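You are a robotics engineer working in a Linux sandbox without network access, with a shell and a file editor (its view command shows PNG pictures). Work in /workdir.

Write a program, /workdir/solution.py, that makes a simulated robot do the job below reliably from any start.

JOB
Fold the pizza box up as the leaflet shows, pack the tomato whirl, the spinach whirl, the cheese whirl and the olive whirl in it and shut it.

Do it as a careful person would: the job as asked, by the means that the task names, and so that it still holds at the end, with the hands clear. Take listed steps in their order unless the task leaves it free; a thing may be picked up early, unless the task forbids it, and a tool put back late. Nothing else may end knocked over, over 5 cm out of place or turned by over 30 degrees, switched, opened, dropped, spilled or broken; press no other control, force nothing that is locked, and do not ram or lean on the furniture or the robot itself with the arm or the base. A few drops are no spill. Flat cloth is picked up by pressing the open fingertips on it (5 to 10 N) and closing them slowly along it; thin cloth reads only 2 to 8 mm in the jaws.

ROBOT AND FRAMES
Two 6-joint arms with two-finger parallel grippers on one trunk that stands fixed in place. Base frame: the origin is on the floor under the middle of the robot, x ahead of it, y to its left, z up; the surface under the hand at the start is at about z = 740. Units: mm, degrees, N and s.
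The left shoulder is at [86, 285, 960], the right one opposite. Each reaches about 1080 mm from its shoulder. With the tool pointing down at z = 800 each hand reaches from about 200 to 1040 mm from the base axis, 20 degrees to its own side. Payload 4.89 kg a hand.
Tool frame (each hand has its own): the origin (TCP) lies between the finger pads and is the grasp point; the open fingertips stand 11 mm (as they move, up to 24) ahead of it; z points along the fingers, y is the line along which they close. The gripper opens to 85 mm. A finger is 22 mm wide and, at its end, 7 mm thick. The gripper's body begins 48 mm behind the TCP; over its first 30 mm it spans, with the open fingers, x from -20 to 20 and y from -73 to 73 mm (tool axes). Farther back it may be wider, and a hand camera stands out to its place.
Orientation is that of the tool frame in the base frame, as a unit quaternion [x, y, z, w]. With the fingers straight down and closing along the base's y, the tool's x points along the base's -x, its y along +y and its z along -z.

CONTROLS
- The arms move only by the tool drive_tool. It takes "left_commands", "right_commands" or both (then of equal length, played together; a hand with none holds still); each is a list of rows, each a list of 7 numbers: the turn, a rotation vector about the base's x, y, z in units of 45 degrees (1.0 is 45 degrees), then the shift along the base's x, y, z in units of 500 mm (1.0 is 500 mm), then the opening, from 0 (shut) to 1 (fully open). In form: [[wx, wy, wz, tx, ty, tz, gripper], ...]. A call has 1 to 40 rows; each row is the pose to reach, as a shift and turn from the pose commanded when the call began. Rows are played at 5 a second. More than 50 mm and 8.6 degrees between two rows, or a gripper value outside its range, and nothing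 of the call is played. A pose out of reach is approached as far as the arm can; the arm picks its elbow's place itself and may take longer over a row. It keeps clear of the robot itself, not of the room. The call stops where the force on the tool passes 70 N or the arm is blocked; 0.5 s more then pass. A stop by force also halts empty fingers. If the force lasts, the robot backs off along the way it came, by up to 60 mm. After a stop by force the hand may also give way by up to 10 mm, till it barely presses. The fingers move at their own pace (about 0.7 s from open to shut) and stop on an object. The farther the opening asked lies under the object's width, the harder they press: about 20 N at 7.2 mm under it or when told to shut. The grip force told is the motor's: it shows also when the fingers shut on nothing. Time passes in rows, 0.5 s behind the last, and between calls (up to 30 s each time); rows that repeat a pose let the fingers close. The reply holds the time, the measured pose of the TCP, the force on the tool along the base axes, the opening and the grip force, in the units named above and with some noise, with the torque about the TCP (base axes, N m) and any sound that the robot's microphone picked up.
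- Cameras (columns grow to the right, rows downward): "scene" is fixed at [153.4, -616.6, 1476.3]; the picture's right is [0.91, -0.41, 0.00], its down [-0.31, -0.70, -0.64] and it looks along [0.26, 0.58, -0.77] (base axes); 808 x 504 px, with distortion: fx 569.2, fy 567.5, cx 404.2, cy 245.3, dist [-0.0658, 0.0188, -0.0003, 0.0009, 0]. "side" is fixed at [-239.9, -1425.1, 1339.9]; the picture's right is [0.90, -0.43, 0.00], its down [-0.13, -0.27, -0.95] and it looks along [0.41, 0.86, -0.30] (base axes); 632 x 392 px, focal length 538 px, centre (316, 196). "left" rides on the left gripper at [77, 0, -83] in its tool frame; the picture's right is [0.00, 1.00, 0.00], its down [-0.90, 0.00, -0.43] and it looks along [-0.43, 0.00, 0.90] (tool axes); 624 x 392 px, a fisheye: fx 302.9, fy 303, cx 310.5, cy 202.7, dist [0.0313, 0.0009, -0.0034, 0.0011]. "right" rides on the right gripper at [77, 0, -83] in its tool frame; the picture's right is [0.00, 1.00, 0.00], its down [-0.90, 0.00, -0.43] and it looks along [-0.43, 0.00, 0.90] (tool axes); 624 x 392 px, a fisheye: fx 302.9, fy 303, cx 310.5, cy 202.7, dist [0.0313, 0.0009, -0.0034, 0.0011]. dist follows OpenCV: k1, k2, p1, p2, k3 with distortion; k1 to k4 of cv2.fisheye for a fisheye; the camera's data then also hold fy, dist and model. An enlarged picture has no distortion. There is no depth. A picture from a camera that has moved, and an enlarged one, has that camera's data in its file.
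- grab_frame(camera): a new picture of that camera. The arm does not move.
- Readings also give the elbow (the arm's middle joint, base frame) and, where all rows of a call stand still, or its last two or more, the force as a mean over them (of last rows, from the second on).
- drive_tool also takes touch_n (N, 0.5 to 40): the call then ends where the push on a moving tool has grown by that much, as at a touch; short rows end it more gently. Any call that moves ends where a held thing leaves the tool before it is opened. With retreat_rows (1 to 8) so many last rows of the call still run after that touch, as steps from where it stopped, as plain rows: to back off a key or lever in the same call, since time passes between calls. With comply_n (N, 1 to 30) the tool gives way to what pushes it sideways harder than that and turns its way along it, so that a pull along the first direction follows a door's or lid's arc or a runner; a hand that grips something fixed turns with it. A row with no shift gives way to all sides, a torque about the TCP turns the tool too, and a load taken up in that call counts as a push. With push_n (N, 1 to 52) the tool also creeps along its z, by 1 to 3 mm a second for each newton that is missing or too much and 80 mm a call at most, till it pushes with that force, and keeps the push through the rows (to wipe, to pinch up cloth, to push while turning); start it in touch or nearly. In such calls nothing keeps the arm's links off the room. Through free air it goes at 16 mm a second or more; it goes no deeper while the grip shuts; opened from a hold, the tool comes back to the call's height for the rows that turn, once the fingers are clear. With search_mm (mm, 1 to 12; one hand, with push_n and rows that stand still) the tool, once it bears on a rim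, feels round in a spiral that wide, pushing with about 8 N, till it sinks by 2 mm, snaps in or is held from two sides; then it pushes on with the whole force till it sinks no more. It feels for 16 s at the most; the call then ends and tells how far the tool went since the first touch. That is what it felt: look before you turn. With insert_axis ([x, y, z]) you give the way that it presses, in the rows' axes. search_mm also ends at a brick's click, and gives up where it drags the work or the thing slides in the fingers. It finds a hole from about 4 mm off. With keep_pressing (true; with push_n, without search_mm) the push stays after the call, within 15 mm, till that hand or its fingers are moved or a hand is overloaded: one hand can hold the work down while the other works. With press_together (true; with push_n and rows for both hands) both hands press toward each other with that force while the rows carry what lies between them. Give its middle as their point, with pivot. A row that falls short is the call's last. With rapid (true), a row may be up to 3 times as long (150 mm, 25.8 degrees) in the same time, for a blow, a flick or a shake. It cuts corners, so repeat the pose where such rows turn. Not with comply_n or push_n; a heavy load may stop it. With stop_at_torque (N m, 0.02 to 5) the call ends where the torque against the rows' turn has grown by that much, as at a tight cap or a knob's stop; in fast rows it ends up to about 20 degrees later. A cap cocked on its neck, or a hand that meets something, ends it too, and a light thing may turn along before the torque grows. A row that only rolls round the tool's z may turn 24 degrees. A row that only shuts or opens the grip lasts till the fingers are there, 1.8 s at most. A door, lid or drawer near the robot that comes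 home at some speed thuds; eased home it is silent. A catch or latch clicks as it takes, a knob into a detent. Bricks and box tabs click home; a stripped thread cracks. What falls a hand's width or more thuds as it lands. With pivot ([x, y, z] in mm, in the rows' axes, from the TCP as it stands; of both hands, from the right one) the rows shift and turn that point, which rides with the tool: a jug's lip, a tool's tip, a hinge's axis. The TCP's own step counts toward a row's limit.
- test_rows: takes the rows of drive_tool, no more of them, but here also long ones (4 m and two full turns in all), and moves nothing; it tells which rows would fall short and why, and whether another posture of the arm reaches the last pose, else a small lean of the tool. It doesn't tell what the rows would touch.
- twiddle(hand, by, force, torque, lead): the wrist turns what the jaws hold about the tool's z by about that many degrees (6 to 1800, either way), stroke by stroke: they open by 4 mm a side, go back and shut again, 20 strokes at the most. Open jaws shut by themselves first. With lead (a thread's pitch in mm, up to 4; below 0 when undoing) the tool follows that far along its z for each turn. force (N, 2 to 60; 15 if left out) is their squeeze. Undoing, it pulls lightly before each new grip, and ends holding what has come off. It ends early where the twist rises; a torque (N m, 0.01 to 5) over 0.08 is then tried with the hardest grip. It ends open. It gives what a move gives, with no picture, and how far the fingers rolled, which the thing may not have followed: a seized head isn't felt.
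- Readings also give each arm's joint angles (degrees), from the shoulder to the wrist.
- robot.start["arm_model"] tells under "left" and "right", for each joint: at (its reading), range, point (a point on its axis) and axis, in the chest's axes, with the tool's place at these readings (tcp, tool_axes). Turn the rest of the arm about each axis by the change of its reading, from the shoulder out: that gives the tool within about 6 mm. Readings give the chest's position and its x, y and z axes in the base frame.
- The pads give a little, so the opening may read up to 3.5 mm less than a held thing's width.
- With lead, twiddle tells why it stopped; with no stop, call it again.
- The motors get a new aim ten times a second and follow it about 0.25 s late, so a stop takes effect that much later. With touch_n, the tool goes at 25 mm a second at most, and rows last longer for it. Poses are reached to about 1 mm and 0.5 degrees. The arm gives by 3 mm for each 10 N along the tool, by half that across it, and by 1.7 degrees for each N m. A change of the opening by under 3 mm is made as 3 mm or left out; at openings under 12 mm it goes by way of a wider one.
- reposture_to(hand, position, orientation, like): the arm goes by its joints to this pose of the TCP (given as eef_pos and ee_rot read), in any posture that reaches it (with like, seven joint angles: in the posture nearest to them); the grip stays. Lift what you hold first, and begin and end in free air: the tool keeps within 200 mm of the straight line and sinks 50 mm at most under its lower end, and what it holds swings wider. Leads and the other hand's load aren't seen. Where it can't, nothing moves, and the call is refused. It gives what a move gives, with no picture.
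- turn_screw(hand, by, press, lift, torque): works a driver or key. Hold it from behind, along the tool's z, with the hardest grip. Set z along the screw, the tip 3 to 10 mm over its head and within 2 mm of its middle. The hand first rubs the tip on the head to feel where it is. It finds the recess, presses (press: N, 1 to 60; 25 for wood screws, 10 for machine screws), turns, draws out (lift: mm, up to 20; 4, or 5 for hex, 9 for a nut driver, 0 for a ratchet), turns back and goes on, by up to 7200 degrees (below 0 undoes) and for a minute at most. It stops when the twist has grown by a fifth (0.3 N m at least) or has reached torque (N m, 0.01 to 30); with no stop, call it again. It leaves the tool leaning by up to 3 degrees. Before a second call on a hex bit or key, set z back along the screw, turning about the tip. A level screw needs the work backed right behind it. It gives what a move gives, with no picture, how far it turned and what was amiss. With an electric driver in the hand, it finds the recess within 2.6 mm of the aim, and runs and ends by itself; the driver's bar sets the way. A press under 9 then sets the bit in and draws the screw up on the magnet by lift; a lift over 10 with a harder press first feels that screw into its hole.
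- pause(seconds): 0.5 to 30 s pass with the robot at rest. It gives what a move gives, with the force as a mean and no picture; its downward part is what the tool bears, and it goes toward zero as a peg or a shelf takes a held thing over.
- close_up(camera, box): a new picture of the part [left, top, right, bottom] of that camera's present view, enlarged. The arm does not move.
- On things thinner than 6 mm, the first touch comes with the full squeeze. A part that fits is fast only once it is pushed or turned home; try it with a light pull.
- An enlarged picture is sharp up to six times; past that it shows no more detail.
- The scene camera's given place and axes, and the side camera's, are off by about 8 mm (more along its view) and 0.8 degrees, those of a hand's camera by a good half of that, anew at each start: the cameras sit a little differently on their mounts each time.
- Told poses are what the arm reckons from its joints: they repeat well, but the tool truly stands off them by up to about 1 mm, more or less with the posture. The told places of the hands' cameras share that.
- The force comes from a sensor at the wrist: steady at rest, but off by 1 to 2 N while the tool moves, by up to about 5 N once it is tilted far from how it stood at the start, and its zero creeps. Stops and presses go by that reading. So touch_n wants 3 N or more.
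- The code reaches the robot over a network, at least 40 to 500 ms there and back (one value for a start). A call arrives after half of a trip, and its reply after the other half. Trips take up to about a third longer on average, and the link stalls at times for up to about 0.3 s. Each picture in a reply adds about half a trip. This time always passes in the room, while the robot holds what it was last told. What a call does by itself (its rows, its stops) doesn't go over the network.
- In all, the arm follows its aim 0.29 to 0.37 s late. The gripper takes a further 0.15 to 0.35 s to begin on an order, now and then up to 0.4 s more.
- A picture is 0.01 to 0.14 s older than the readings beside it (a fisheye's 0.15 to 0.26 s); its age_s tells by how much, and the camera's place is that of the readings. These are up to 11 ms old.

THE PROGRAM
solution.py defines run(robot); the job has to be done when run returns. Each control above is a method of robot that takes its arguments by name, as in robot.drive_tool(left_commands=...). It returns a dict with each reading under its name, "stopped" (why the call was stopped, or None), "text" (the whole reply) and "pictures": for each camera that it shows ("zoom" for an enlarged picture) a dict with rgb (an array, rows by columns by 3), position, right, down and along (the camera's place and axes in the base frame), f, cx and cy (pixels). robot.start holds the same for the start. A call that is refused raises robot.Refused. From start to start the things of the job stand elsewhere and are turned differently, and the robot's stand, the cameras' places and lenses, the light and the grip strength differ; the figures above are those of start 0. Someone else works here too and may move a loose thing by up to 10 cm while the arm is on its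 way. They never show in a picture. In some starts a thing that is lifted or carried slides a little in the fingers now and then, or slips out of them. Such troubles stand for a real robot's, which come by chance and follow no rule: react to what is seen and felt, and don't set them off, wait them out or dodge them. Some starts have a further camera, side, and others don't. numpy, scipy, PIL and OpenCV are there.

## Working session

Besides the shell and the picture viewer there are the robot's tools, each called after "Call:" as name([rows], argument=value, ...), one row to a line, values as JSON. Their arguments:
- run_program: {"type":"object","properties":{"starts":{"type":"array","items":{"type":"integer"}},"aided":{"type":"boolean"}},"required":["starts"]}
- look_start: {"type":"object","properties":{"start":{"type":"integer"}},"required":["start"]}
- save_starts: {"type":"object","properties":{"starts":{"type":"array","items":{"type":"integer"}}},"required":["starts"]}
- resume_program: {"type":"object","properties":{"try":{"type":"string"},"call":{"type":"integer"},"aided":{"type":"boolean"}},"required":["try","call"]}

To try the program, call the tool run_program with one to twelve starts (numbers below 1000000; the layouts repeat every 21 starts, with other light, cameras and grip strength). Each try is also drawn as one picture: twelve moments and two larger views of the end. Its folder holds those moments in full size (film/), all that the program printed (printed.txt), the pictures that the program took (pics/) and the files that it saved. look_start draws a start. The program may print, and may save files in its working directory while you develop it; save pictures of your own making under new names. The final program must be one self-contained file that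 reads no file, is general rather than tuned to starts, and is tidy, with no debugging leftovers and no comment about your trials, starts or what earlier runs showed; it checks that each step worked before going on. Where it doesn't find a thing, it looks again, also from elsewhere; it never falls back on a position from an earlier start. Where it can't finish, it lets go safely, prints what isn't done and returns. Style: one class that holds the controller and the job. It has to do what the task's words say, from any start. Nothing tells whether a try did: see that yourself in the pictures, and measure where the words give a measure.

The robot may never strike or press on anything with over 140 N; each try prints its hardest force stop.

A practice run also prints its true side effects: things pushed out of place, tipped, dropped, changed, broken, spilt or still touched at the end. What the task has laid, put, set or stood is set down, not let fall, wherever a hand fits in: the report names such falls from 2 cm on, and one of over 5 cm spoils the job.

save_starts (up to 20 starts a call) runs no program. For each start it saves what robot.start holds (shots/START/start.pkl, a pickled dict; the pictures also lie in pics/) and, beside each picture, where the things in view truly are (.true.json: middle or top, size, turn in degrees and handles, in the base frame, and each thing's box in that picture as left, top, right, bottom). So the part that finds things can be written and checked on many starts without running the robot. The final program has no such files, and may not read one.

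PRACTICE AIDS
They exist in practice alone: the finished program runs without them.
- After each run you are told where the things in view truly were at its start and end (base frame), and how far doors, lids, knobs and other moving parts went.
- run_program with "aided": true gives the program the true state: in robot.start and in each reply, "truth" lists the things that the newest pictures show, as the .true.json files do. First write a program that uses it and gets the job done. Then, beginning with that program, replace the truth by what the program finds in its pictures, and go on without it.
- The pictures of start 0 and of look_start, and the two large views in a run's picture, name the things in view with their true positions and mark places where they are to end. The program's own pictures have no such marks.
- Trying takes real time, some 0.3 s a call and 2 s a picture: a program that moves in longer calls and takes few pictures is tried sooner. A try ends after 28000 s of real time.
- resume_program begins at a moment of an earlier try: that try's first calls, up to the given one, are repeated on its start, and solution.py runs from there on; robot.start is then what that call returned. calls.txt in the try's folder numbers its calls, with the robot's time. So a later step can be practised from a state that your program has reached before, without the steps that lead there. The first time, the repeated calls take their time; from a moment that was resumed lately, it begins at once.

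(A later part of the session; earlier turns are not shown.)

```bash
cd /workdir; cat src/a_head.py src/b_class.py src/c_plan.py
```

```text
"""Folds the pizza box as its leaflet shows, packs the four whirls and shuts the lid.

Lengths are in mm, angles in degrees, forces in N. The box frame has its origin on the table under the
middle of the box's floor: Y runs to the front wall, X to the side far from the robot, Z up.
"""
from collections import namedtuple
from functools import partial
from itertools import product

import cv2
import numpy as np
from scipy.ndimage import map_coordinates
from scipy.spatial.transform import Rotation


def vec(*values):
    return np.array(values, float)


def sin(angle):
    return np.sin(np.radians(angle))


def cos(angle):
    return np.cos(np.radians(angle))


def length(v):
    return np.linalg.norm(v, axis=-1)


def unit(v):
    return v / (length(v)[..., None] + 1e-9)


def dot(a, b):
    return np.sum(a * b, axis=-1)


def turn(axis, angle=1):
    return cv2.Rodrigues(np.radians(angle) * axis)[0]


def turn_between(start, end):
    return np.degrees(Rotation.from_matrix(end @ start.T).as_rotvec())


def mirrored(half):
    return half + [(-x, y) for x, y in reversed(half)]


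def padded(items, count):
    return items + items[-1:] * (count - len(items))


def shortfall(room, wanted):
    return np.maximum(0, wanted - room) ** 2 / wanted


X, Y, Z = np.eye(3)
TABLE = 740.0

# The blank, lying flat: each panel's parent, its direction from the crease, the crease's distance and its outline.
CARD, CREASE_TORQUE = 3.0, 255.
SIDE, FRONT, BACK, EAR, WING, LID, FLAP = 81.5, 86.5, 86.5, 83.2, 77.2, 134.4, 297.7
Panel = namedtuple('Panel', 'parent outward crease outline')
PANELS = {
    'floor': Panel(None, Y, -BACK, mirrored([(SIDE, FRONT), (SIDE, -BACK)])),
    'front wall': Panel('floor', Y, FRONT, mirrored([(81, FRONT), (81, 134.5)])),
    'wall top': Panel('front wall', Y, 134.5, mirrored([(79, 134.5), (79, 141.4)])),
    'inner wall': Panel('wall top', Y, 141.4, mirrored([(78.5, 141.4), (76, 186), (60, 186), (58, 189), (30, 189),
                                                        (28, 186)])),
    'back wall': Panel('floor', -Y, BACK, mirrored([(81, -BACK), (81, -LID)])),
    'lid': Panel('back wall', -Y, LID, mirrored([(WING, -LID), (WING, -FLAP)])),
    'flap': Panel('lid', -Y, FLAP, mirrored([(71.5, -FLAP), (60, -337)])),
}
FLANKS = {'far': 1, 'near': -1}
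PANELS.update({
    f'{flank} {name}': Panel(parent, outward, crease, [(sign * x, y) for x, y in outline])
    for flank, sign in FLANKS.items() for name, parent, outward, crease, outline in (
        ('side', 'floor', sign * X, SIDE, [(SIDE, EAR), (129.7, EAR), (129.7, -EAR), (SIDE, -EAR)]),
        ('front ear', f'{flank} side', Y, EAR, [(85, EAR), (85, 141.6), (118, 141.6), (127.6, 121), (127.6, EAR)]),
        ('back ear', f'{flank} side', -Y, EAR, [(85, -EAR), (85, -138.3), (118, -138.3), (127.6, -118), (127.6, -EAR)]),
        ('wing', 'lid', sign * X, WING, [(WING, -141), (92.5, -148), (109.5, -170), (116.7, -185), (116.7, -275),
                                         (WING, -290.5)]))})
FLAT = dict.fromkeys(PANELS, 0.)
PLACE = ('x', 'y', 'yaw')

# The whirls, in packing order: how strongly each one's spiral shows in red, green and blue, and its place in the box.
SPIRALS = {'tomato': vec(.29, .61, .73), 'spinach': vec(.59, .43, .68), 'cheese': vec(.3, .38, .87), 'olive': vec(.55, .58, .6)}
SPOTS = dict(zip(SPIRALS, (vec(33, -35, 0), vec(-33, -35, 0), vec(33, 31, 0), vec(-33, 31, 0))))

# The arms and their grippers; gripper points are in tool axes, from the TCP, and balls are (x, y, z, radius).
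HANDS = ('left', 'right')
OTHER = {'left': 'right', 'right': 'left'}
END = {'left': 1, 'right': -1}
ARM_BASE = {hand: vec(60, 420 * END[hand], 960) for hand in HANDS}
UPPER_ARM, FOREARM, WRIST_OFFSET, WRIST_LINK, TOOL_LENGTH = 425, 392, 134, 100, 242
JOINT_GIVE = vec(.22, .41, .1, 2.2, 2., 8.) * 1e-6
TIP = 23.9 * Z
HEEL, TOE = TIP + 11 * X, TIP - 11 * X
FINGER_CORNERS = np.array([TIP + (a * x, b * y, -back) for x, y, back in ((11, 5.5, 0), (11, 5.5, 24), (7, 12, 7), (7, 12, 24))
                           for a in (1, -1) for b in (1, -1)])
FINGER_BALLS = np.array([(0, 3, 12, 12), (0, 4, -4, 13), (0, 9, -20, 15), (0, 18, -36, 16)], float)
HAND_BALLS = np.array([(0, 42, -62, 21), (0, -42, -62, 21), (0, 0, -62, 28), (80, 0, -95, 28), (45, 0, -112, 20)]
                      + [(0, 0, z, 42) for z in (-105, -145, -185, -225, -262)], float)
PARKED = {hand: vec(420, 330 * END[hand], TABLE + 270) for hand in HANDS}
HOLDING_FORCE = 44 * Z
TIP_CLEARANCE = 0.2
CARD_TINT = 0.42

Posture = namedtuple('Posture', 'slack pivots hinges')
View = namedtuple('View', 'camera data rgb tint card seen')

# A way point: the tool's point `at` goes to `point`, where the tool is to feel `force`, by `step` mm a row.
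Way = namedtuple('Way', 'point axes at grip force step', defaults=(TIP, 0., 0 * Z, 40.))
# A move: way points for each hand that moves, a pause after them, whether they end by feeling for a surface,
# by how much the force at their end may differ from the expected one, and the push on the way that stops them.
Move = namedtuple('Move', 'left right pause feels leeway touch', defaults=((), (), 0, False, 30, None))
# A plan: the hand that holds the blank down and where, and the moves.
Plan = namedtuple('Plan', 'holder hold moves')
# A step: what makes its plan, the choices for that (the better first), the angles that it leaves and those that must hold.
Step = namedtuple('Step', 'name planner choices leaves limits', defaults=({}, {}))


class Trouble(Exception):
    """A step did not go as planned."""


def tool(azimuth, lean_x=0, lean_y=0):
    """Tool axes: pointing down, the camera toward the azimuth, the wrist leaning toward X and toward Y."""
    return turn(Y, lean_x) @ turn(X, -lean_y) @ turn(Z, azimuth - 180) @ np.diag([-1., 1, -1])


def leading(axes, direction):
    """The corner or edge of the shut fingers' tip that lies farthest in a direction."""
    ahead = FINGER_CORNERS[:4] @ axes.T @ direction
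    return FINGER_CORNERS[:4][ahead > ahead.max() - .3].mean(0)


def panel_frame(name, angles):
    """The turn and shift that take a panel from the flat blank to its place in the box frame."""
    if name is None:
        return np.eye(3), 0 * Z
    panel = PANELS[name]
    axes, shift = panel_frame(panel.parent, angles)
    crease = panel.outward * panel.crease + CARD / 2 * Z
    fold = turn(np.cross(panel.outward, Z), angles.get(name, 0))
    return axes @ fold, shift + axes @ (crease - fold @ crease)


def on_panel(name, point, angles):
    """Where a point of the flat blank goes with its panel, and how the panel is turned."""
    axes, shift = panel_frame(name, angles)
    return axes @ point + shift, axes


def raised(way, height, step=40.):
    return way._replace(point=way.point + height * Z, force=0 * Z, step=step)


class PizzaBoxPacker:
    def __init__(self, robot):
        self.robot = robot
        self.reading = robot.start
        self.aimed = {hand: self.pose(hand) for hand in HANDS}
        self.stands = {hand: Way(*self.pose(hand), 0 * Z, min(85., self.reading[hand + '_opening'])) for hand in HANDS}
        self.holder = self.hold = None
        self.state = dict.fromkeys(['x', 'y', 'yaw', 'blur', *PANELS, *product((*HANDS, 'scene'), range(6))], 0.)
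        self.grey = {}
        self.rim, self.rim_panel = self.sample_rims()
        self.whirls = {}
        self.table_edge = None

    # ---------------------------------------------------------------- the arms

    def call(self, control, **arguments):
        reply = getattr(self.robot, control)(**arguments)
        if 'left_eef_pos' in reply:
            self.reading = reply
        return reply

    def pose(self, hand):
        return vec(*self.reading[hand + '_eef_pos']), Rotation.from_quat(self.reading[hand + '_ee_rot']).as_matrix()

    def force(self, hand):
        return vec(*self.reading[hand + '_wrist_force'])

    @staticmethod
    def posture(hand, tcp, axes):
        """The elbow-up posture for tool poses: how far it is from the arm's limits, and its joints' places and axes."""
        base, side, along = ARM_BASE[hand], END[hand], axes[..., 2]
        wrist = tcp - TOOL_LENGTH * along
        dx, dy = wrist[..., 0] - base[0], wrist[..., 1] - base[1]
        heading = np.arctan2(dy, dx) + side * np.arcsin(np.minimum(1, WRIST_OFFSET / np.hypot(dx, dy)))
        ahead = np.stack([np.cos(heading), np.sin(heading), 0 * heading], -1)
        across = np.cross(Z, ahead)
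        link = unit(np.cross(along, across))
        knuckle = wrist - WRIST_LINK * link
        out, up = dot(knuckle - base, ahead), knuckle[..., 2] - base[2]
        span = np.hypot(out, up)
        roll = np.degrees(np.arccos(np.clip(-dot(axes[..., 0], link), -1, 1)))
        slack = np.minimum(np.minimum(UPPER_ARM + FOREARM - 10 - span, out - 120), 3 * (165 - roll))
        bend = np.clip((UPPER_ARM ** 2 + span ** 2 - FOREARM ** 2) / (2 * UPPER_ARM * span), -1, 1)
        lift = (np.arctan2(up, out) + np.arccos(bend))[..., None]
        elbow = base + UPPER_ARM * (np.cos(lift) * ahead + np.sin(lift) * Z)
        return Posture(slack, (base, base, elbow, knuckle, knuckle, wrist), (Z, across, across, across, link, along))

    def balls(self, hand, tcp, axes, opening):
        """Balls that cover the arm and, last, its gripper: their centres for each pose, and their radii."""
        _, (base, _, elbow, knuckle, _, wrist), (_, across, _, _, link, _) = self.posture(hand, tcp, axes)
        inward = -END[hand] * across
        limbs = ((base + 138 * inward, elbow + 138 * inward, 57, 6), (elbow + 7 * inward, knuckle - 127 * inward, 42, 9),
                 (knuckle - 147 * inward, knuckle, 42, 4), (knuckle - 10 * link, wrist, 42, 3))
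        arm = [(a + (b - a) * t, radius) for a, b, radius, count in limbs for t in np.linspace(0, 1, count)]
        finger = FINGER_BALLS + vec(0, opening * .56, -opening ** 2 / 560, 0)
        gripper = [(tcp + axes @ ball[:3], ball[3]) for ball in (*HAND_BALLS, *finger, *finger * vec(1, -1, 1, 1))]
        centres, radii = zip(*arm, *gripper)
        return np.stack(centres, -2), np.array(radii)

    def aim(self, hand, way):
        """The pose to command so that the arm, giving under the way point's force, stands at the way point."""
        tcp, along, force = way.point - way.axes @ way.at, way.axes[:, 2], way.force
        moment = np.cross(way.axes @ way.at, force)
        _, pivots, hinges = self.posture(hand, tcp, way.axes)
        levers = np.array([(*np.cross(hinge, tcp - pivot), *hinge) for pivot, hinge in zip(pivots, hinges)])
        give = (JOINT_GIVE * (levers @ (*force, *moment))) @ levers
        give += (*(.185 * force + .115 * along * (along @ force)), *(1.84e-5 * moment))
        return tcp - give[:3], turn(-np.degrees(give[3:])) @ way.axes

    def rows(self, move):
        """Cuts a move into rows: for each hand that moves, the position, axes and opening to command."""
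        ways = {hand: getattr(move, hand) for hand in HANDS if getattr(move, hand)}
        last, rows = self.aimed, {hand: [] for hand in ways}
        for index in range(max(map(len, ways.values()))):
            way = {hand: ways[hand][min(index, len(ways[hand]) - 1)] for hand in ways}
            goal = {hand: self.aim(hand, way[hand]) for hand in ways}
            shift = {hand: goal[hand][0] - last[hand][0] for hand in ways}
            swivel = {hand: turn_between(last[hand][1], goal[hand][1]) for hand in ways}
            count = int(np.ceil(max(max(length(shift[hand]) / way[hand].step, length(swivel[hand]) / 8, 1) for hand in ways)))
            for hand in ways:
                rows[hand] += [(last[hand][0] + t * shift[hand], turn(t * swivel[hand]) @ last[hand][1], way[hand].grip)
                               for t in np.arange(1, count + 1) / count]
            last = goal
        return rows

    def go(self, move):
        """Plays a move given in the base frame. A hand that holds the blank bears against the other's push."""
        if self.holder and getattr(move, self.holder):
            self.holder = self.hold = None
        if self.holder:
            pushes = [way.force * (X + Y) for way in getattr(move, OTHER[self.holder])]
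            move = move._replace(**{self.holder: [self.stands[self.holder]._replace(force=HOLDING_FORCE - .9 * push)
                                                  for push in pushes]})
        rows = self.rows(move)
        for first in range(0, len(next(iter(rows.values()))), 40):
            part = {hand: rows[hand][first:first + 40] for hand in rows}
            guard = {'touch_n': move.touch} if move.touch else {}
            reply = self.call('drive_tool', **guard, **{hand + '_commands': [
                [*(turn_between(self.aimed[hand][1], axes) / 45).tolist(), *((tcp - self.aimed[hand][0]) / 500).tolist(),
                 float(grip / 85)] for tcp, axes, grip in part[hand]] for hand in part})
            short = [hand for hand in part if reply['stopped'] or f'{hand} hand out of reach' in reply['text']]
            for hand in part:
                self.aimed[hand] = self.pose(hand) if hand in short else part[hand][-1][:2]
                self.stands[hand] = Way(*self.pose(hand), 0 * Z, part[hand][-1][2])
            if short:
                self.holder = self.hold = None
                raise Trouble(reply['stopped'] or f'the {short[0]} arm fell short')
        self.stands.update({hand: getattr(move, hand)[-1] for hand in rows})
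        for hand in rows:
            if length(self.force(hand) - self.stands[hand].force) > (30 if hand == self.holder else move.leeway):
                raise Trouble(f'the {hand} hand does not feel what it should')
        if move.pause:
            self.call('pause', seconds=move.pause)

    def place(self):
        return vec(*(self.state[name] for name in PLACE))

    def box_frame(self, place=None):
        x, y, yaw = self.place() if place is None else place
        return turn(Z, yaw), vec(x, y, TABLE)

    def in_base(self, way, place=None):
        axes, origin = self.box_frame(place)
        return way._replace(point=origin + axes @ way.point, axes=axes @ way.axes, force=axes @ way.force)

    def play(self, *moves):
        """Plays moves given in the box frame. Where a hand has felt a surface, its later moves go by where that truly is."""
        found = dict.fromkeys(HANDS, 0 * Z)
        for move in moves:
            ways = {hand: [way._replace(point=way.point + found[hand]) for way in map(self.in_base, getattr(move, hand))]
                    for hand in HANDS if getattr(move, hand)}
            self.go(move._replace(**ways))
            for hand in ways if move.feels else ():
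                (tcp, axes), way = self.pose(hand), ways[hand][-1]
                found[hand] = found[hand] + unit(way.force) * dot(unit(way.force), tcp + axes @ way.at - way.point)

    # ---------------------------------------------------------------- reach and room

    @staticmethod
    def tracks(plan):
        """The TCP positions and axes of each hand in a plan, side by side, and its widest opening."""
        ways, done = {plan.holder: [plan.hold]} if plan.holder else {}, 1
        for move in plan.moves:
            count = max(len(move.left), len(move.right))
            for hand in HANDS:
                added = list(getattr(move, hand))
                if added or hand in ways:
                    earlier = ways.get(hand) or added[:1]
                    ways[hand] = padded(padded(earlier, done) + added, done + count)
            done += count
        return {hand: (np.array([way.point - way.axes @ way.at for way in track]), np.array([way.axes for way in track]),
                       max(way.grip for way in track)) for hand, track in ways.items()}

    @staticmethod
    def placed(tracks, places):
        """Tracks in the base frame, with the box at each of the places (x, y, yaw)."""
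        frames = Rotation.from_euler('z', places[:, 2:], degrees=True).as_matrix()[:, None]
        origins = np.column_stack([places[:, :2], np.full(len(places), TABLE)])[:, None]
        return {hand: (origins + (frames @ tcp[..., None])[..., 0], frames @ axes, opening)
                for hand, (tcp, axes, opening) in tracks.items()}

    @staticmethod
    def gap(centres, radii, other_centres, other_radii):
        """The least gap between two sets of balls, for each pose."""
        squares = (dot(centres, centres)[..., :, None] + dot(other_centres, other_centres)[..., None, :]
                   - 2 * centres @ np.swapaxes(other_centres, -1, -2))
        return (np.sqrt(np.abs(squares)) - radii[:, None] - other_radii).min((-1, -2))

    def stretch(self, tracks):
        """For each pose, a cost for coming near an arm's limits."""
        return sum(shortfall(self.posture(hand, tcp, axes).slack, 30) for hand, (tcp, axes, _) in tracks.items())

    def crowding(self, tracks, points=None):
        """For each pose, a cost for the arms coming near each other or the points."""
        balls = [self.balls(hand, *track) for hand, track in tracks.items()]
        cost = 3 * shortfall(self.gap(*balls[0], *balls[1]), 20) if len(balls) == 2 else 0
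        return cost if points is None else cost + sum(3 * shortfall(self.gap(*arm, points, 0), 20) for arm in balls)

    def ratings(self, step, angles, places, stride=1, thorough=True):
        """Every way of choosing for a step, with its cost at each place of the box: for reach, room and preference."""
        for picks in product(*map(enumerate, step.choices.values())):
            ranks, values = zip(*picks)
            choices = dict(zip(step.choices, values))
            tracks = self.placed({hand: (tcp[::stride], axes[::stride], grip) for hand, (tcp, axes, grip)
                                  in self.tracks(step.planner(angles, **choices)).items()}, places)
            crowding = self.crowding(tracks).max(1) if thorough and len(tracks) == 2 else 0
            yield choices, 2 * sum(ranks) + self.stretch(tracks).max(1) + crowding

    def choose(self, step, places=None):
        """The choices with which a step has the most reach and room."""
        places = np.array([self.place()]) if places is None else places
        return min(self.ratings(step, self.state, places), key=lambda rating: rating[1].max())[0]

    def travel(self, **goals):
        """Takes hands to their goals in the base frame, together or in turn, at the height that leaves the most room."""
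        def over(way, height):
            return raised(way, max(0, TABLE + height - way.point[2]))

        def cost(route):
            poses, total = {hand: [(*self.aimed[hand], self.stands[hand].grip)] for hand in HANDS}, 0
            for move in route:
                rows = self.rows(move)
                count = max(map(len, rows.values()))
                poses = {hand: rows.get(hand) or poses[hand][-1:] * count for hand in HANDS}
                tracks = {hand: [np.array(part) for part in zip(*poses[hand])] for hand in HANDS}
                tracks = {hand: (tcp, axes, grips.max()) for hand, (tcp, axes, grips) in tracks.items()}
                total += count + self.crowding(tracks).sum()
                moving = {hand: tracks[hand] for hand in rows}
                total += self.stretch(moving).sum() + sum(self.crowding({hand: moving[hand]}, box).sum() for hand in moving)
            return total

        box = self.rim_points(self.state)[1, ::2]
        orders = [[goals]] + ([[[hand], [OTHER[hand]]] for hand in HANDS] if len(goals) == 2 else [])
        routes = [[Move(**{hand: [over(self.stands[hand], height), over(goals[hand], height), goals[hand]] for hand in group})
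                   for group in order] for height in (90, 150, 220, 290) for order in orders]
        for move in min(routes, key=cost):
            self.go(move)

    def lookout(self, hand, target, height, swivel=0):
        """A pose from which a hand's camera sees a place on the table, leaning back as far as its reach asks."""
        home = unit((ARM_BASE[hand] - target) * (X + Y))
        for lean in (0, 10, 20, 30):
            axes = turn(np.cross(Z, home), lean) @ tool(np.degrees(np.arctan2(home[1], home[0])) + swivel)
            tip = target + height / cos(lean) * -axes[:, 2] + 20 * axes[:, 0]
            if self.posture(hand, tip - axes @ TIP, axes).slack > 25:
                break
        return Way(tip, axes)

    def box_lookout(self, hand, hold=None, above=90, swivel=0):
        """The lookout over a hand's own end of the box, clear of the other hand's hold."""
        axes, origin = self.box_frame()
        rim = (self.rim_points(self.state)[1] - origin) @ axes
        along = max(70 if hand == 'left' else 170, END[hand] * hold.point[1] + 140 if hold else 0)
        top = max(50, rim[END[hand] * rim[:, 1] > along - 150, 2].max())
        return self.lookout(hand, origin + END[hand] * along * axes[:, 1], top + above, swivel)
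```

```bash
cd /workdir; cat src/d_vision.py src/d_wfind.py
```

```text
    # ---------------------------------------------------------------- the box in the pictures

    @staticmethod
    def sample_rims(spacing=5.):
        """Points round every panel of the flat blank, and the panel that each belongs to."""
        points, owners = [], []
        for index, panel in enumerate(PANELS.values()):
            corners = np.array([(x, y, 0.) for x, y in panel.outline])
            for a, b in zip(corners, np.roll(corners, -1, 0)):
                count = int(np.ceil(np.linalg.norm(b - a) / spacing))
                points += list(np.linspace(a, b, count, endpoint=False))
                owners += [index] * count
        return np.array(points), np.array(owners)

    def rim_points(self, state):
        """The rim points on the card's two faces, in the base frame. While the lid is held flat, the rest tips up."""
        angles = {**state, 'floor': state['back wall'] if self.hold and self.hold.point[1] < -LID else 0}
        axes, shifts = (np.array(part)[self.rim_panel] for part in zip(*(panel_frame(name, angles) for name in PANELS)))
        outer = np.einsum('nij,nj->ni', axes, self.rim) + shifts
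        box_axes, origin = self.box_frame([state[name] for name in PLACE])
        return origin + np.stack([outer, outer + CARD * axes[..., 2]]) @ box_axes.T

    @staticmethod
    def camera_pose(camera, data, state):
        """A camera's place and axes, corrected for how it sits on its mount."""
        mount = np.array([state[camera, i] for i in range(6)])
        axes = np.array([data['right'], data['down'], data['along']], float).T
        return data['position'] + axes @ mount[:3], axes @ turn(mount[3:])

    def project(self, view, points, state=None):
        data = view.data
        position, axes = self.camera_pose(view.camera, data, state or self.state)
        x, y, z = np.moveaxis((points - position) @ axes, -1, 0)
        k = data.get('dist', np.zeros(5))
        if data.get('model') == 'fisheye':
            radius = np.hypot(x, y) + 1e-9
            angle = np.minimum(np.arctan2(radius, z), 1.7)
            scale = angle * np.polyval([*k[3::-1], 1], angle ** 2) / radius
            a, b = x * scale, y * scale
        else:
            a, b = np.clip([x, y] / np.maximum(z, 1), -1.5, 1.5)
            square = a * a + b * b
            scale = np.polyval([k[4], k[1], k[0], 1], square)
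            a, b = (a * scale + 2 * k[2] * a * b + k[3] * (square + 2 * a * a),
                    b * scale + 2 * k[3] * a * b + k[2] * (square + 2 * b * b))
        return np.stack([data['f'] * a + data['cx'], data.get('fy', data['f']) * b + data['cy']], -1)

    @staticmethod
    def sample(image, pixels, outside=0.):
        return map_coordinates(image, [pixels[..., 1], pixels[..., 0]], order=1, cval=outside)

    def make_view(self, camera, data):
        """Marks how much like card each pixel's colour is, and which pixels the arms leave free."""
        rgb = cv2.GaussianBlur(data['rgb'].astype(np.float32), (0, 0), .6) + 4
        tint, light = np.log(rgb[..., 0] / rgb[..., 2]), rgb.max(2)
        dark = light < .3 * np.percentile(light, 90)
        tint -= self.grey.setdefault(camera, np.percentile(tint[~dark], 40))
        card = np.clip(tint / CARD_TINT, 0, 1)
        seen = (~dark | (cv2.blur(card, (5, 5)) > .6)).astype(np.uint8)
        view = View(camera, data, rgb, tint, card, seen)
        position, axes = self.camera_pose(camera, data, self.state)
        ring = np.linspace(0, 360, 16, endpoint=False)[:, None]
        for hand in HANDS:
            for centre, radius in zip(*self.balls(hand, *self.pose(hand), self.reading[hand + '_opening'])):
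                ray = centre - position
                if ray @ axes[:, 2] > radius:
                    right = unit(np.cross(axes[:, 1], ray))
                    circle = centre + (radius + 2) * (cos(ring) * right + sin(ring) * np.cross(unit(ray), right))
                    cv2.fillPoly(seen, [self.project(view, circle).astype(np.int32)], 0)
        return view._replace(seen=seen.astype(np.float32))

    def look(self, cameras=HANDS):
        return [self.make_view(camera, self.call('grab_frame', camera=camera)['pictures'][camera]) for camera in cameras]

    def cover(self, view, pixels):
        """The pixels that the box covers, given where its rim points lie in the picture."""
        mask = np.zeros(view.card.shape, np.uint8)
        for face in np.round(pixels * 8).astype(np.int32):
            for outline in np.split(face, np.flatnonzero(np.diff(self.rim_panel)) + 1):
                cv2.fillPoly(mask, [outline], 1, shift=3)
        return mask

    def search(self, views, **choices):
        """Takes into the state that combination of the choices with which the box best covers the card in the pictures."""
        votes = [(2 * view.card - 1) * view.seen * ((view.data['position'][2] - TABLE) / view.data['f']) ** 2 for view in views]

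        def merit(state):
            points = self.rim_points(state)[1:]
            covered = sum(cv2.sumElems(cv2.copyTo(vote, self.cover(view, self.project(view, points, state))))[0]
                          for view, vote in zip(views, votes))
            return covered - 4 * sum(abs(state[name] - self.state[name]) for name in choices)

        self.state = max(({**self.state, **dict(zip(choices, values))} for values in product(*choices.values())), key=merit)

    def find_edges(self, view, points, reach):
        """Pairs the rim points on the box's silhouette with the card's edges, looked for up to reach pixels away."""
        pixels = self.project(view, points)
        mask = self.cover(view, pixels).astype(np.float32)
        ahead, behind = np.roll(pixels[0], -1, 0) - pixels[0], pixels[0] - np.roll(pixels[0], 1, 0)
        straight = np.flatnonzero((dot(unit(ahead), unit(behind)) > .95) & (np.linalg.norm(ahead, axis=1) > 1))
        normal = unit(ahead + behind)[straight] @ [[0, 1], [-1, 0]]
        index, normal = np.tile(straight, 2), np.vstack([normal, -normal])
        face = (dot(pixels[1, index] - pixels[0, index], normal) > 0).astype(int)
        line = lambda offsets: pixels[face, index][:, None] + np.asarray(offsets)[:, None] * normal[:, None]
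        free = ((self.sample(mask, line([2, 4, 6])).max(1) < .3)
                & (self.sample(view.seen, line([-5, -2, 2, 5])).min(1) > .9))
        index, normal, face = index[free], normal[free], face[free]
        offsets = np.arange(-reach - 4, reach + 5)
        card, seen = self.sample(view.card, line(offsets)), self.sample(view.seen, line(offsets))
        windows = np.lib.stride_tricks.sliding_window_view(card, 9, 1)
        steps = windows[..., :4].mean(2) - windows[..., 5:].mean(2)
        steps *= np.lib.stride_tricks.sliding_window_view(seen, 9, 1).min(2) > .9
        best = np.argmax(steps - .15 * np.abs(offsets[4:-4]) / reach, 1)
        rows = np.arange(len(best))
        inside, outside = windows[rows, best, :2].mean(1), windows[rows, best, 7:].mean(1)
        share = (windows[rows, best, 2:7] - outside[:, None]) / np.maximum(inside - outside, .3)[:, None]
        miss = offsets[4:-4][best] + share.sum(1) - 2.5
        return face, index, normal, dot(pixels[face, index], normal) + miss, steps[rows, best] > .55

    def fit(self, views, leeway):
        """Fits the named parts of the state, each within about its leeway, to the card's edges.

        Returns the share of each panel's silhouette that was found, and how exact each fitted value is.
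        """
        leeway = {'blur': .5, **leeway}
        names, spread = list(leeway), np.array(list(leeway.values()))
        before = np.array([self.state[name] for name in names])
        for reach in (14, 10, 7, 5, 4, 3, 3):
            points = self.rim_points(self.state)
            edges = [self.find_edges(view, points, reach) for view in views]

            def misses(state):
                moved = self.rim_points(state)
                return np.concatenate([dot(self.project(view, moved[face, index], state), normal) + state['blur'] - target
                                       for view, (face, index, normal, target, _) in zip(views, edges)])

            miss, found = misses(self.state), np.concatenate([edge[4] for edge in edges])
            slopes = np.array([misses({**self.state, name: self.state[name] + .01}) - miss for name in names]).T / .01
            offset = np.array([self.state[name] for name in names]) - before
            change = np.zeros(len(names))
            for _ in range(4):
                weight = found / (1 + ((miss + slopes @ change) / (reach / 4)) ** 2) / 4
                variance = np.linalg.inv(slopes.T * weight @ slopes + np.diag(spread ** -2.))
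                change = -variance @ (slopes.T @ (weight * miss) + offset / spread ** 2)
            self.state.update({name: self.state[name] + step for name, step in zip(names, change)})
        owner = self.rim_panel[np.concatenate([edge[1] for edge in edges])]
        matched = found & (np.abs(miss) < 2.5)
        support = {name: (matched[owner == i].sum() + .5) / ((owner == i).sum() + 1) for i, name in enumerate(PANELS)}
        support['all'] = matched.sum() / (len(matched) + 10)
        return support, dict(zip(names, np.sqrt(np.diag(variance))))

    def find_box(self, views, spans, step):
        """Looks for the box within the spans (x, y, yaw) round its last place, from coarse to fine."""
        spans, step = vec(*spans), vec(step, step, step / 3)
        while step[0] > 4:
            counts = np.ceil(spans / step)
            self.search(views, **{name: self.state[name] + np.arange(-count, count + 1) * size
                                  for name, count, size in zip(PLACE, counts, step)})
            spans, step = step, step / 2

    def find_table_edge(self, views):
        """The table's edge toward the robot, as its heading and distance from the base: a long, sharp drop in light."""
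        origin = self.box_frame()[1]
        depths, sideways = np.arange(-480, -30, 3.), np.arange(-400, 401, 16.)
        best, edge = 0, None
        for heading in np.arange(-70, 71, 1.):
            inward, along, _ = turn(Z, heading).T
            votes = 0
            for view in views:
                pixels = self.project(view, origin + depths[:, None, None] * inward + sideways[:, None] * along)
                light = self.sample(view.rgb[..., 2], pixels, 1.)
                bare = self.sample(view.seen * (view.card < .5), pixels) > .9
                drop = 1 - light[:-3] / light[3:]
                drop -= np.maximum(np.abs(np.roll(drop, -4, 0)), 0)
                votes = np.maximum(votes, np.clip(drop * 5, 0, 1) * bare[3:] * bare[:-3])
            votes = np.convolve(votes.sum(1), np.ones(3) / 3, 'same')
            if votes.max() > best:
                best, edge = votes.max(), (heading, origin @ inward + depths[votes.argmax()] + 4.5)
        return edge if best > 12 else None

    def find_whirls(self, view, height=20):
        """The whirls in a picture, by name: round, more orange than what lies about them, with a spiral of their colour."""
        pitch, steps = 1.5, np.arange(-240, 241)
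        below = self.camera_pose(view.camera, view.data, self.state)[0] * (X + Y) + TABLE * Z
        points = below + pitch * (steps[:, None, None] * X + steps[:, None] * Y)
        pixels = self.project(view, points + height * Z)
        colours = np.log(np.stack([self.sample(view.rgb[..., i], pixels, 4.) for i in range(3)], -1))
        tint, seen = self.sample(view.tint, pixels), self.sample(view.seen, pixels)
        radius = pitch * np.hypot(*np.mgrid[-26:27, -26:27])

        def mean(image, inner, outer):
            ring = (inner <= radius) & (radius <= outer)
            return cv2.filter2D(image.astype(np.float32), -1, ring / ring.sum())

        dough = cv2.morphologyEx(colours[..., 0] + 2 * np.clip(tint, 0, .7), cv2.MORPH_CLOSE, np.ones((3, 3)))
        contrast = (mean(dough, 21, 25) - mean(dough, 29, 33)) * (mean(tint > .52, 0, 24) > .75) * (mean(seen, 0, 24) > .8)
        detail = colours - cv2.GaussianBlur(colours, (0, 0), 3)
        found = {}
        while contrast.max() > .2:
            centre = points[np.unravel_index(contrast.argmax(), contrast.shape)]
            distance = length(points - centre)
            spiral = detail[distance < 17].std(0)
            name = max(SPIRALS, key=lambda kind: unit(SPIRALS[kind]) @ spiral)
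            if length(spiral) > .12 and (contrast.max() > .55 or self.inside(centre)):
                found.setdefault(name, centre)
            contrast[distance < 48] = 0
        return found

    def inside(self, point):
        axes, origin = self.box_frame()
        return np.abs((point - origin) @ axes)[:2].max() < 62
```

```bash
cd /workdir; cat src/e_steps.py
```

```text
    # ---------------------------------------------------------------- the plans for the folds

    @staticmethod
    def hold_at(hand, x, y, swing):
        """The pose in which a hand holds the blank down, leaning to its own end and swung toward the robot."""
        return Way(vec(x, y, 2.2), turn(Z, END[hand] * swing) @ tool(90 * END[hand], 0, 20 * END[hand]), HEEL,
                   force=HOLDING_FORCE, step=8)

    @staticmethod
    def take_edge(hand, push, squeeze):
        """Moves that feel how high the card lies and then, just clear of the table, feel for its edge."""
        beside, on_card = raised(push(out=8), .8, 8), raised(push(out=-62), CARD - TIP_CLEARANCE, 3)._replace(force=5 * Z)
        feel = [Move(**{hand: [raised(on_card, 100), raised(on_card, 8), on_card]}, feels=True)] if beside.point[2] < 2 else []
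        over = [raised(on_card, 10)] if feel else [raised(beside, 100)]
        return feel + [Move(**{hand: [*over, raised(beside, 12), beside, raised(push(out=2), .6, 4), push(step=2),
                                      push(squeeze=squeeze, step=2.5)]}, feels=True, leeway=.6 * squeeze)]

    def plan_fold(self, name, edges, top, pause, angles, hand, lean, swing):
        """Lifts a panel by friction on its edge, then bends it over far enough to stay up once it has sprung back."""
        panel, holder, (edge, held_at) = PANELS[name], OTHER[hand], edges[hand]
        axes = tool(180, -lean) if panel.outward[1] else tool(90 * END[hand], 0, lean * END[hand])
        at = leading(axes, -panel.outward - Z)
        bending = CREASE_TORQUE / (edge @ panel.outward - panel.crease)
        start, rest = angles[name] - 4 if angles[name] > 9 else 0, .6 * top - (2 if pause > 4 else 10)

        def push(angle=start, out=0, squeeze=0, bend=0, step=40):
            point, turned = on_panel(name, edge + out * panel.outward + TIP_CLEARANCE * Z, {name: angle})
            return Way(point, axes, at, force=turned @ (squeeze * panel.outward - bend * bending * Z), step=step)

        lift = [push(angle, 0, 18 - angle / 25, min(1, (angle - start) / 22)) for angle in np.arange(start + 5, 81, 5)]
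        over = [push(angle, -6.5, bend=.75) for angle in np.arange(top, 85, -7)[::-1]]
        back = [push(angle, -6.5) for angle in (*np.linspace(top, rest + 8, 5), rest + 4, rest, rest - 4)]
        away = push(rest - 20, 5)
        return Plan(holder, self.hold_at(holder, 0, held_at, swing), [
            *self.take_edge(hand, push, 18), Move(**{hand: lift + over}, pause=pause),
            Move(**{hand: [*back, away, raised(away, 80)]})])

    def plan_ear(self, flank, hand, top, angles, lean, swing):
        """Sweeps an ear round its upright crease into the box."""
        name, holder = f"{flank} {'front' if hand == 'left' else 'back'} ear", OTHER[hand]
        axes = tool(90 * END[hand], -lean)

        def push(angle):
            height = np.interp(angle, (60, 100), (18, 2))
            point, turned = on_panel(name, vec(FLANKS[flank] * (SIDE + height), END[hand] * (EAR + 38), 0),
                                     {**angles, name: angle})
            inward = turned @ Z
            return Way(point - inward * ((FINGER_CORNERS - TIP) @ axes.T @ inward).max(), axes)

        return Plan(holder, self.hold_at(holder, 0, 62 * END[holder], swing), [
            Move(**{hand: [raised(push(-15), 80), *map(push, [-15, *np.linspace(0, top, 11)])]}, pause=5),
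            Move(**{hand: [*map(push, np.linspace(top, 62, 6)), raised(push(62), 90)]})])

    def plan_wall(self, name, hand, width, radius, held_at, angles, flank, lean, swing):
        """Stands the front or the back wall up by friction on a side edge of what hangs on it, and eases it back."""
        holder, end, outward = OTHER[hand], END[hand], FLANKS[flank] * X
        axes = tool(180, 0, end * lean)
        at = leading(axes, -outward - Z)
        start = angles[name] - 3 if angles[name] > 8 else 0

        def push(angle=start, out=0, squeeze=0, bend=0, step=40):
            point, turned = on_panel(name, (width + out) * outward + (FRONT + radius) * end * Y + TIP_CLEARANCE * Z, {name: angle})
            return Way(point, axes, at, force=turned @ (squeeze * outward - bend * CREASE_TORQUE / radius * Z), step=step)

        yielding = radius ** 2 / 4900
        up = [push(angle, -yielding * np.sqrt((angle - start) / 92), 11, min(1, (angle - start) / 25))
              for angle in np.arange(92, start, -4)[::-1]]
        down = [push(angle, -yielding, 11, angle / 40 - 1.4) for angle in range(85, 54, -6)]
        return Plan(holder, self.hold_at(holder, 0, held_at, swing), [
            *self.take_edge(hand, push, 11), Move(**{hand: up}, leeway=8),
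            Move(**{hand: [*down, push(55, 10), raised(push(55, 10), 80)]})])

    def plan_roll(self, angles, flank, swing):
        """Bends the inner wall over the ears, then pinches it against the front wall till its tabs are in the slots."""
        side = FLANKS[flank]
        over, inside = tool(90, 11 * side), tool(-90, -13 * side, -22)
        sole = leading(over, -Y - Z) + 8 * X

        def bend(y, z, force=0 * Z, step=40):
            return Way(vec(43 * side, y, z), over, sole, force=force, step=step)

        def arc(angle):
            return 93 - 54.5 * sin(angle), 49 + 54.5 * cos(angle) + 1.5 * sin(angle)

        def back_up(y, z, force=0 * Z, tilt=35, step=40):
            return Way(vec(-43 * side, y, z), tool(90, 0, tilt), force=force, step=step)

        def inner(y, z, force=0 * Z, step=40):
            return Way(vec(-43 * side, y, z), inside, TOE, force=force, step=step)

        def tuck(force, *folds):
            point, turned = on_panel('inner wall', vec(0, 174.4, 0), dict(zip(('front wall', 'wall top', 'inner wall'), folds)))
            return inner(*point[1:], -force * turned @ Z, 6)

        def pinch(*stages, leeway):
            pushes = [tuck(*stage) for stage in stages]
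            return Move([back_up(88 + 48 * cos(stage[1]), 50.5, 4 * Z - push.force[1] * (Y + .7 * Z))
                         for stage, push in zip(stages, pushes)], pushes, leeway=leeway)

        bent = angles['wall top'] + angles['inner wall']
        first = np.clip(bent - 10, 35, 85)
        y, z = arc(first)
        y -= np.interp(bent, (10, 50), (11, 0))
        hold, home = self.hold_at('right', 0, -62, swing), (90, 90, 90)
        return Plan('right', hold, [
            Move(left=[bend(182, 120), bend(182, 48), bend(y + 44, z - 2, step=15), bend(y + 15, z, 3 * (Y + Z), 8),
                       bend(y, z, 3 * Y + 5 * Z, 6), *(bend(*arc(a), vec(0, -2, 4.5 / sin(a)), 6) for a in np.linspace(first, 85, 6))]),
            Move(right=[raised(hold, 68), inner(0, 90), inner(55, 80), inner(55, 61, 4 * Z, 6)], leeway=15),
            Move(left=[bend(40, 72), bend(100, 78), back_up(106, 72), back_up(99, 57), back_up(95, 52, 2 * Y + 3 * Z, step=4)]),
            pinch((8, 83, 60, 55), (11, 84, 57, 72), leeway=18),
            pinch((12, 86, 57, 85), (13, 88, 60, 94), (15, 90, 75, 92), (17, *home), leeway=25),
            Move(left=[back_up(88, 50.5, vec(0, 16, force), tilt, 2) for tilt, force in ((22, 26), (12, 34))], right=[tuck(19, *home)]),
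            Move(left=[back_up(88, 50.5, 32 * Z, 12)], right=[tuck(0, *home), inner(50, 20, step=10), inner(20, 40)]),
            Move(left=[back_up(88, 51, 36 * Z, 0)]),
            Move(left=[back_up(88, 70, tilt=0), back_up(120, 150, tilt=0)], right=[inner(20, 60), inner(-60, 150)])])

    def plan_lid_down(self, angles, lean, swing):
        """Lays the lid back on the table, where its wings and its flap can be creased."""
        def press(angle, force=0, step=20):
            point, _ = on_panel('lid', vec(0, -LID - 100, CARD), {'back wall': angle})
            return Way(point, tool(-90, -lean), leading(tool(-90, -lean), -Y - Z), force=force * Z, step=step)

        start = angles['back wall'] + angles['lid'] + 8
        return Plan('left', self.hold_at('left', 0, -62, swing), [
            Move(right=[raised(press(start), 70), *map(press, np.linspace(start, 6, 8)), press(0, 20, 6)], pause=6),
            Move(right=[press(5), press(10), press(15), press(25), raised(press(25), 80)])])

    def plan_lid_up(self, angles, flank, swing):
        """Takes the lid by a wing, stands the back wall up and sets the lid's crease a little."""
        side, name = FLANKS[flank], flank + ' wing'

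        def pinch(back, lid, wing=75, grip=0, out=0):
            point, _ = on_panel(name, vec(side * (WING + 22 + out), -LID - 70, CARD / 2), {'back wall': back, 'lid': lid, name: wing})
            tilt = back + lid
            axes = turn(X, -tilt) @ turn(Y, side * (90 - wing)) @ turn(X, tilt) @ tool(-90, 0, np.interp(tilt, (0, 90), (-15, 35)))
            return Way(point, axes, 14 * Z, grip, step=40 if out else 15)

        start, rest = (angles['back wall'], angles['lid'], 60), (42, 12, 60)
        hold = Way(vec(-25 * side, 50, 2.2), turn(Z, swing) @ tool(90, -10 * side, 25), HEEL, force=HOLDING_FORCE, step=8)
        return Plan('left', hold, [
            Move(right=[pinch(*start, 45, out) for out in (80, 25, 0)]),
            Move(right=[pinch(*start, grip) for grip in (20, 0, 0, 0, 0)]),
            Move(right=[pinch(back, 0) for back in np.linspace(start[0], 90, 9)], pause=5),
            Move(right=[pinch(88, 10), pinch(75, 22), pinch(60, 28), pinch(*rest[:2]), pinch(*rest)]),
            Move(right=[*(pinch(*rest, grip) for grip in (20, 45, 45, 45)), pinch(*rest, 45, 45), pinch(*rest, 45, 80)])])

    def plan_whirl(self, source, spot, angles, hand, azimuth, lean, turned):
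        """Takes a whirl between the fingers, softly, and sets it down in the box."""
        def at(place, azimuth, height, grip, step=40):
            return Way(place + height * Z, turn(Z, azimuth) @ tool(0, lean), 0 * Z, grip, step=step)

        pick, put = partial(at, source, azimuth), partial(at, spot, 180 - END[hand] * turned)
        return Plan(None, None, [Move(**{hand: ways}) for ways in (
            [pick(115, 68), pick(62, 68), pick(32, 68, 10)], [pick(32, 47)] * 6,
            [pick(44, 47, 6), pick(92, 47)], [put(92, 47, 30)], [put(45, 47), put(26, 47, 6)],
            [*[put(26, 60)] * 4, put(60, 60, 15), put(115, 60)])])

    def plan_drag(self, angles, left_swing, right_swing):
        """Both hands press on the blank, far apart, so that it slides with them."""
        presses = {'left': self.hold_at('left', -30, 110, left_swing), 'right': self.hold_at('right', -30, -250, right_swing)}
        return Plan(None, None, [Move(**{hand: [raised(way, 90), raised(way, 12), way._replace(point=way.point + .6 * Z, force=12 * Z, step=4)]
                                         for hand, way in presses.items()})])

    def plan_tuck(self, angles, far, lean, splay):
        """Both hands squeeze the wings in and carry the lid forward till the wings are between the sides."""
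        def squeeze(back, lid, x, force=0, step=15):
            ways = {}
            for hand in HANDS:
                sign = 1 if hand == far else -1
                point, _ = on_panel('lid', vec(sign * x, -LID - 125, CARD / 2 + 17), {'back wall': back, 'lid': lid})
                ways[hand] = Way(point, tool(180, 15 if hand == far else -splay, lean * END[hand]), TIP + 11 * sign * X,
                                 force=sign * force * X, step=step)
            return ways

        def both(*poses):
            return Move(**{hand: [pose[hand] for pose in poses] for hand in HANDS})

        def above(pose):
            return {hand: raised(way, 70) for hand, way in pose.items()}

        start = vec(angles['back wall'], angles['lid'])
        return Plan(None, None, [
            both(above(squeeze(*start, 118)), squeeze(*start, 118, step=30)),
            both(squeeze(*start, 102, step=8), squeeze(*start, 75, 6, 4)),
            both(*(squeeze(*(start + (vec(88, 42) - start) * t), 75, 6, 8) for t in np.linspace(.125, 1, 8))),
            both(*(squeeze(88, lid, 75, 6, 6) for lid in (50, 57, 64))),
            both(squeeze(88, 70, 75, 6, 6)),
            both(squeeze(88, 70, 95, step=5), above(squeeze(88, 70, 110)))])

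    def plan_shut(self, angles, lean):
        """One hand is a shoehorn on the front wall while the other presses the lid down."""
        def horn(y, z, force=0, step=40):
            return Way(vec(0, y, z), tool(90, -lean, 20), TOE, force=force * Z, step=step)

        def press(lid, force=0):
            point, _ = on_panel('lid', vec(0, -LID - 100, 0), {'back wall': 90, 'lid': lid})
            return Way(point + 11 * abs(sin(72 - lid)) * Z, tool(-90, 0, -18), force=force * Z, step=8)

        start = min(angles['lid'], 70) - 10
        return Plan(None, None, [
            Move(left=[horn(130, 170), horn(110, 75), horn(75, 62), horn(75, 55.7, 10, 3)],
                 right=[raised(press(start), 60), raised(press(start), 60), raised(press(start), 10)]),
            Move(right=[press(lid, 3) for lid in np.linspace(start, 75, 5)]),
            Move(right=[press(79, 3), press(82, 3)]),
            Move(left=[horn(75, 57, step=3), horn(95, 60, step=8), horn(130, 130)]),
            Move(right=[press(86, 5), press(90, 5), press(91, 12)], pause=6),
            Move(right=[raised(press(90), 10, 8), raised(press(90), 100)])])

    def folding_steps(self):
        """The leaflet's steps up to the open box."""
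        leans, swings = (0, 15, 30), (0, 30, 60)
        steps = [Step(f'{flank} side', partial(self.plan_fold, f'{flank} side', {hand: (sign * 129.8 * X, -62 * END[hand]) for hand in HANDS}, 140, 6),
                      dict(hand=HANDS[::sign], lean=leans, swing=swings), {f'{flank} side': 80}, {f'{flank} side': (70, 100)})
                 for flank, sign in FLANKS.items()]
        steps += [Step(f'{flank} {end} ear', partial(self.plan_ear, flank, hand, top), dict(lean=(0, 10, 20), swing=swings),
                       {f'{flank} {end} ear': rest}, {f'{flank} {end} ear': (60, 120)})
                  for end, hand, top, rest in (('back', 'right', 153, 89), ('front', 'left', 138, 82)) for flank in FLANKS]
        steps += [Step('front wall', partial(self.plan_wall, 'front wall', 'left', 77, 85, 36),
                       dict(flank=['near', 'far'], lean=leans, swing=swings), {'front wall': 50}, {'front wall': (35, 95)}),
                  Step('inner wall', self.plan_roll, dict(flank=FLANKS, swing=swings),
                       {'front wall': 90, 'wall top': 90, 'inner wall': 90, 'far side': 89, 'near side': 89}, {'front wall': (82, 98)}),
                  Step('back wall', partial(self.plan_wall, 'back wall', 'right', 116.7, 140, -62),
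                       dict(flank=['near', 'far'], lean=leans, swing=swings), {'back wall': 42}, {'back wall': (30, 95)}),
                  Step('lid laid back', self.plan_lid_down, dict(lean=leans, swing=swings), {'back wall': 12}, {'back wall': (-5, 25)})]
        steps += [Step(f'{flank} wing', partial(self.plan_fold, f'{flank} wing', {'right': (vec(sign * 116.7, -238, 0), -170), 'left': (vec(sign * 116.7, -205, 0), -272)}, 98, .5),
                       dict(hand=HANDS[::-1], lean=leans, swing=swings), {f'{flank} wing': 52}, {f'{flank} wing': (40, 70)})
                  for flank, sign in FLANKS.items()]
        steps += [Step('flap', partial(self.plan_fold, 'flap', {'right': (-337 * Y, -170)}, 153, 6), dict(hand=['right'], lean=leans, swing=swings),
                       {'flap': 88}, {'flap': (78, 105)}),
                  Step('lid', self.plan_lid_up, dict(flank=['near', 'far'], swing=swings), {'back wall': 40, 'lid': 6},
                       {'back wall': (28, 90)})]
        return steps

    def closing_steps(self):
        return [Step('wings in', self.plan_tuck, dict(far=HANDS[::-1], lean=(12, 24, 36, 46), splay=(15, 0)),
                     {'back wall': 90, 'lid': 57, 'far wing': 87, 'near wing': 87}, {'back wall': (80, 100), 'lid': (45, 80)}),
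                Step('lid shut', self.plan_shut, dict(lean=(0, 10, 20)), {'lid': 91}, {'lid': (86, 98)})]
```

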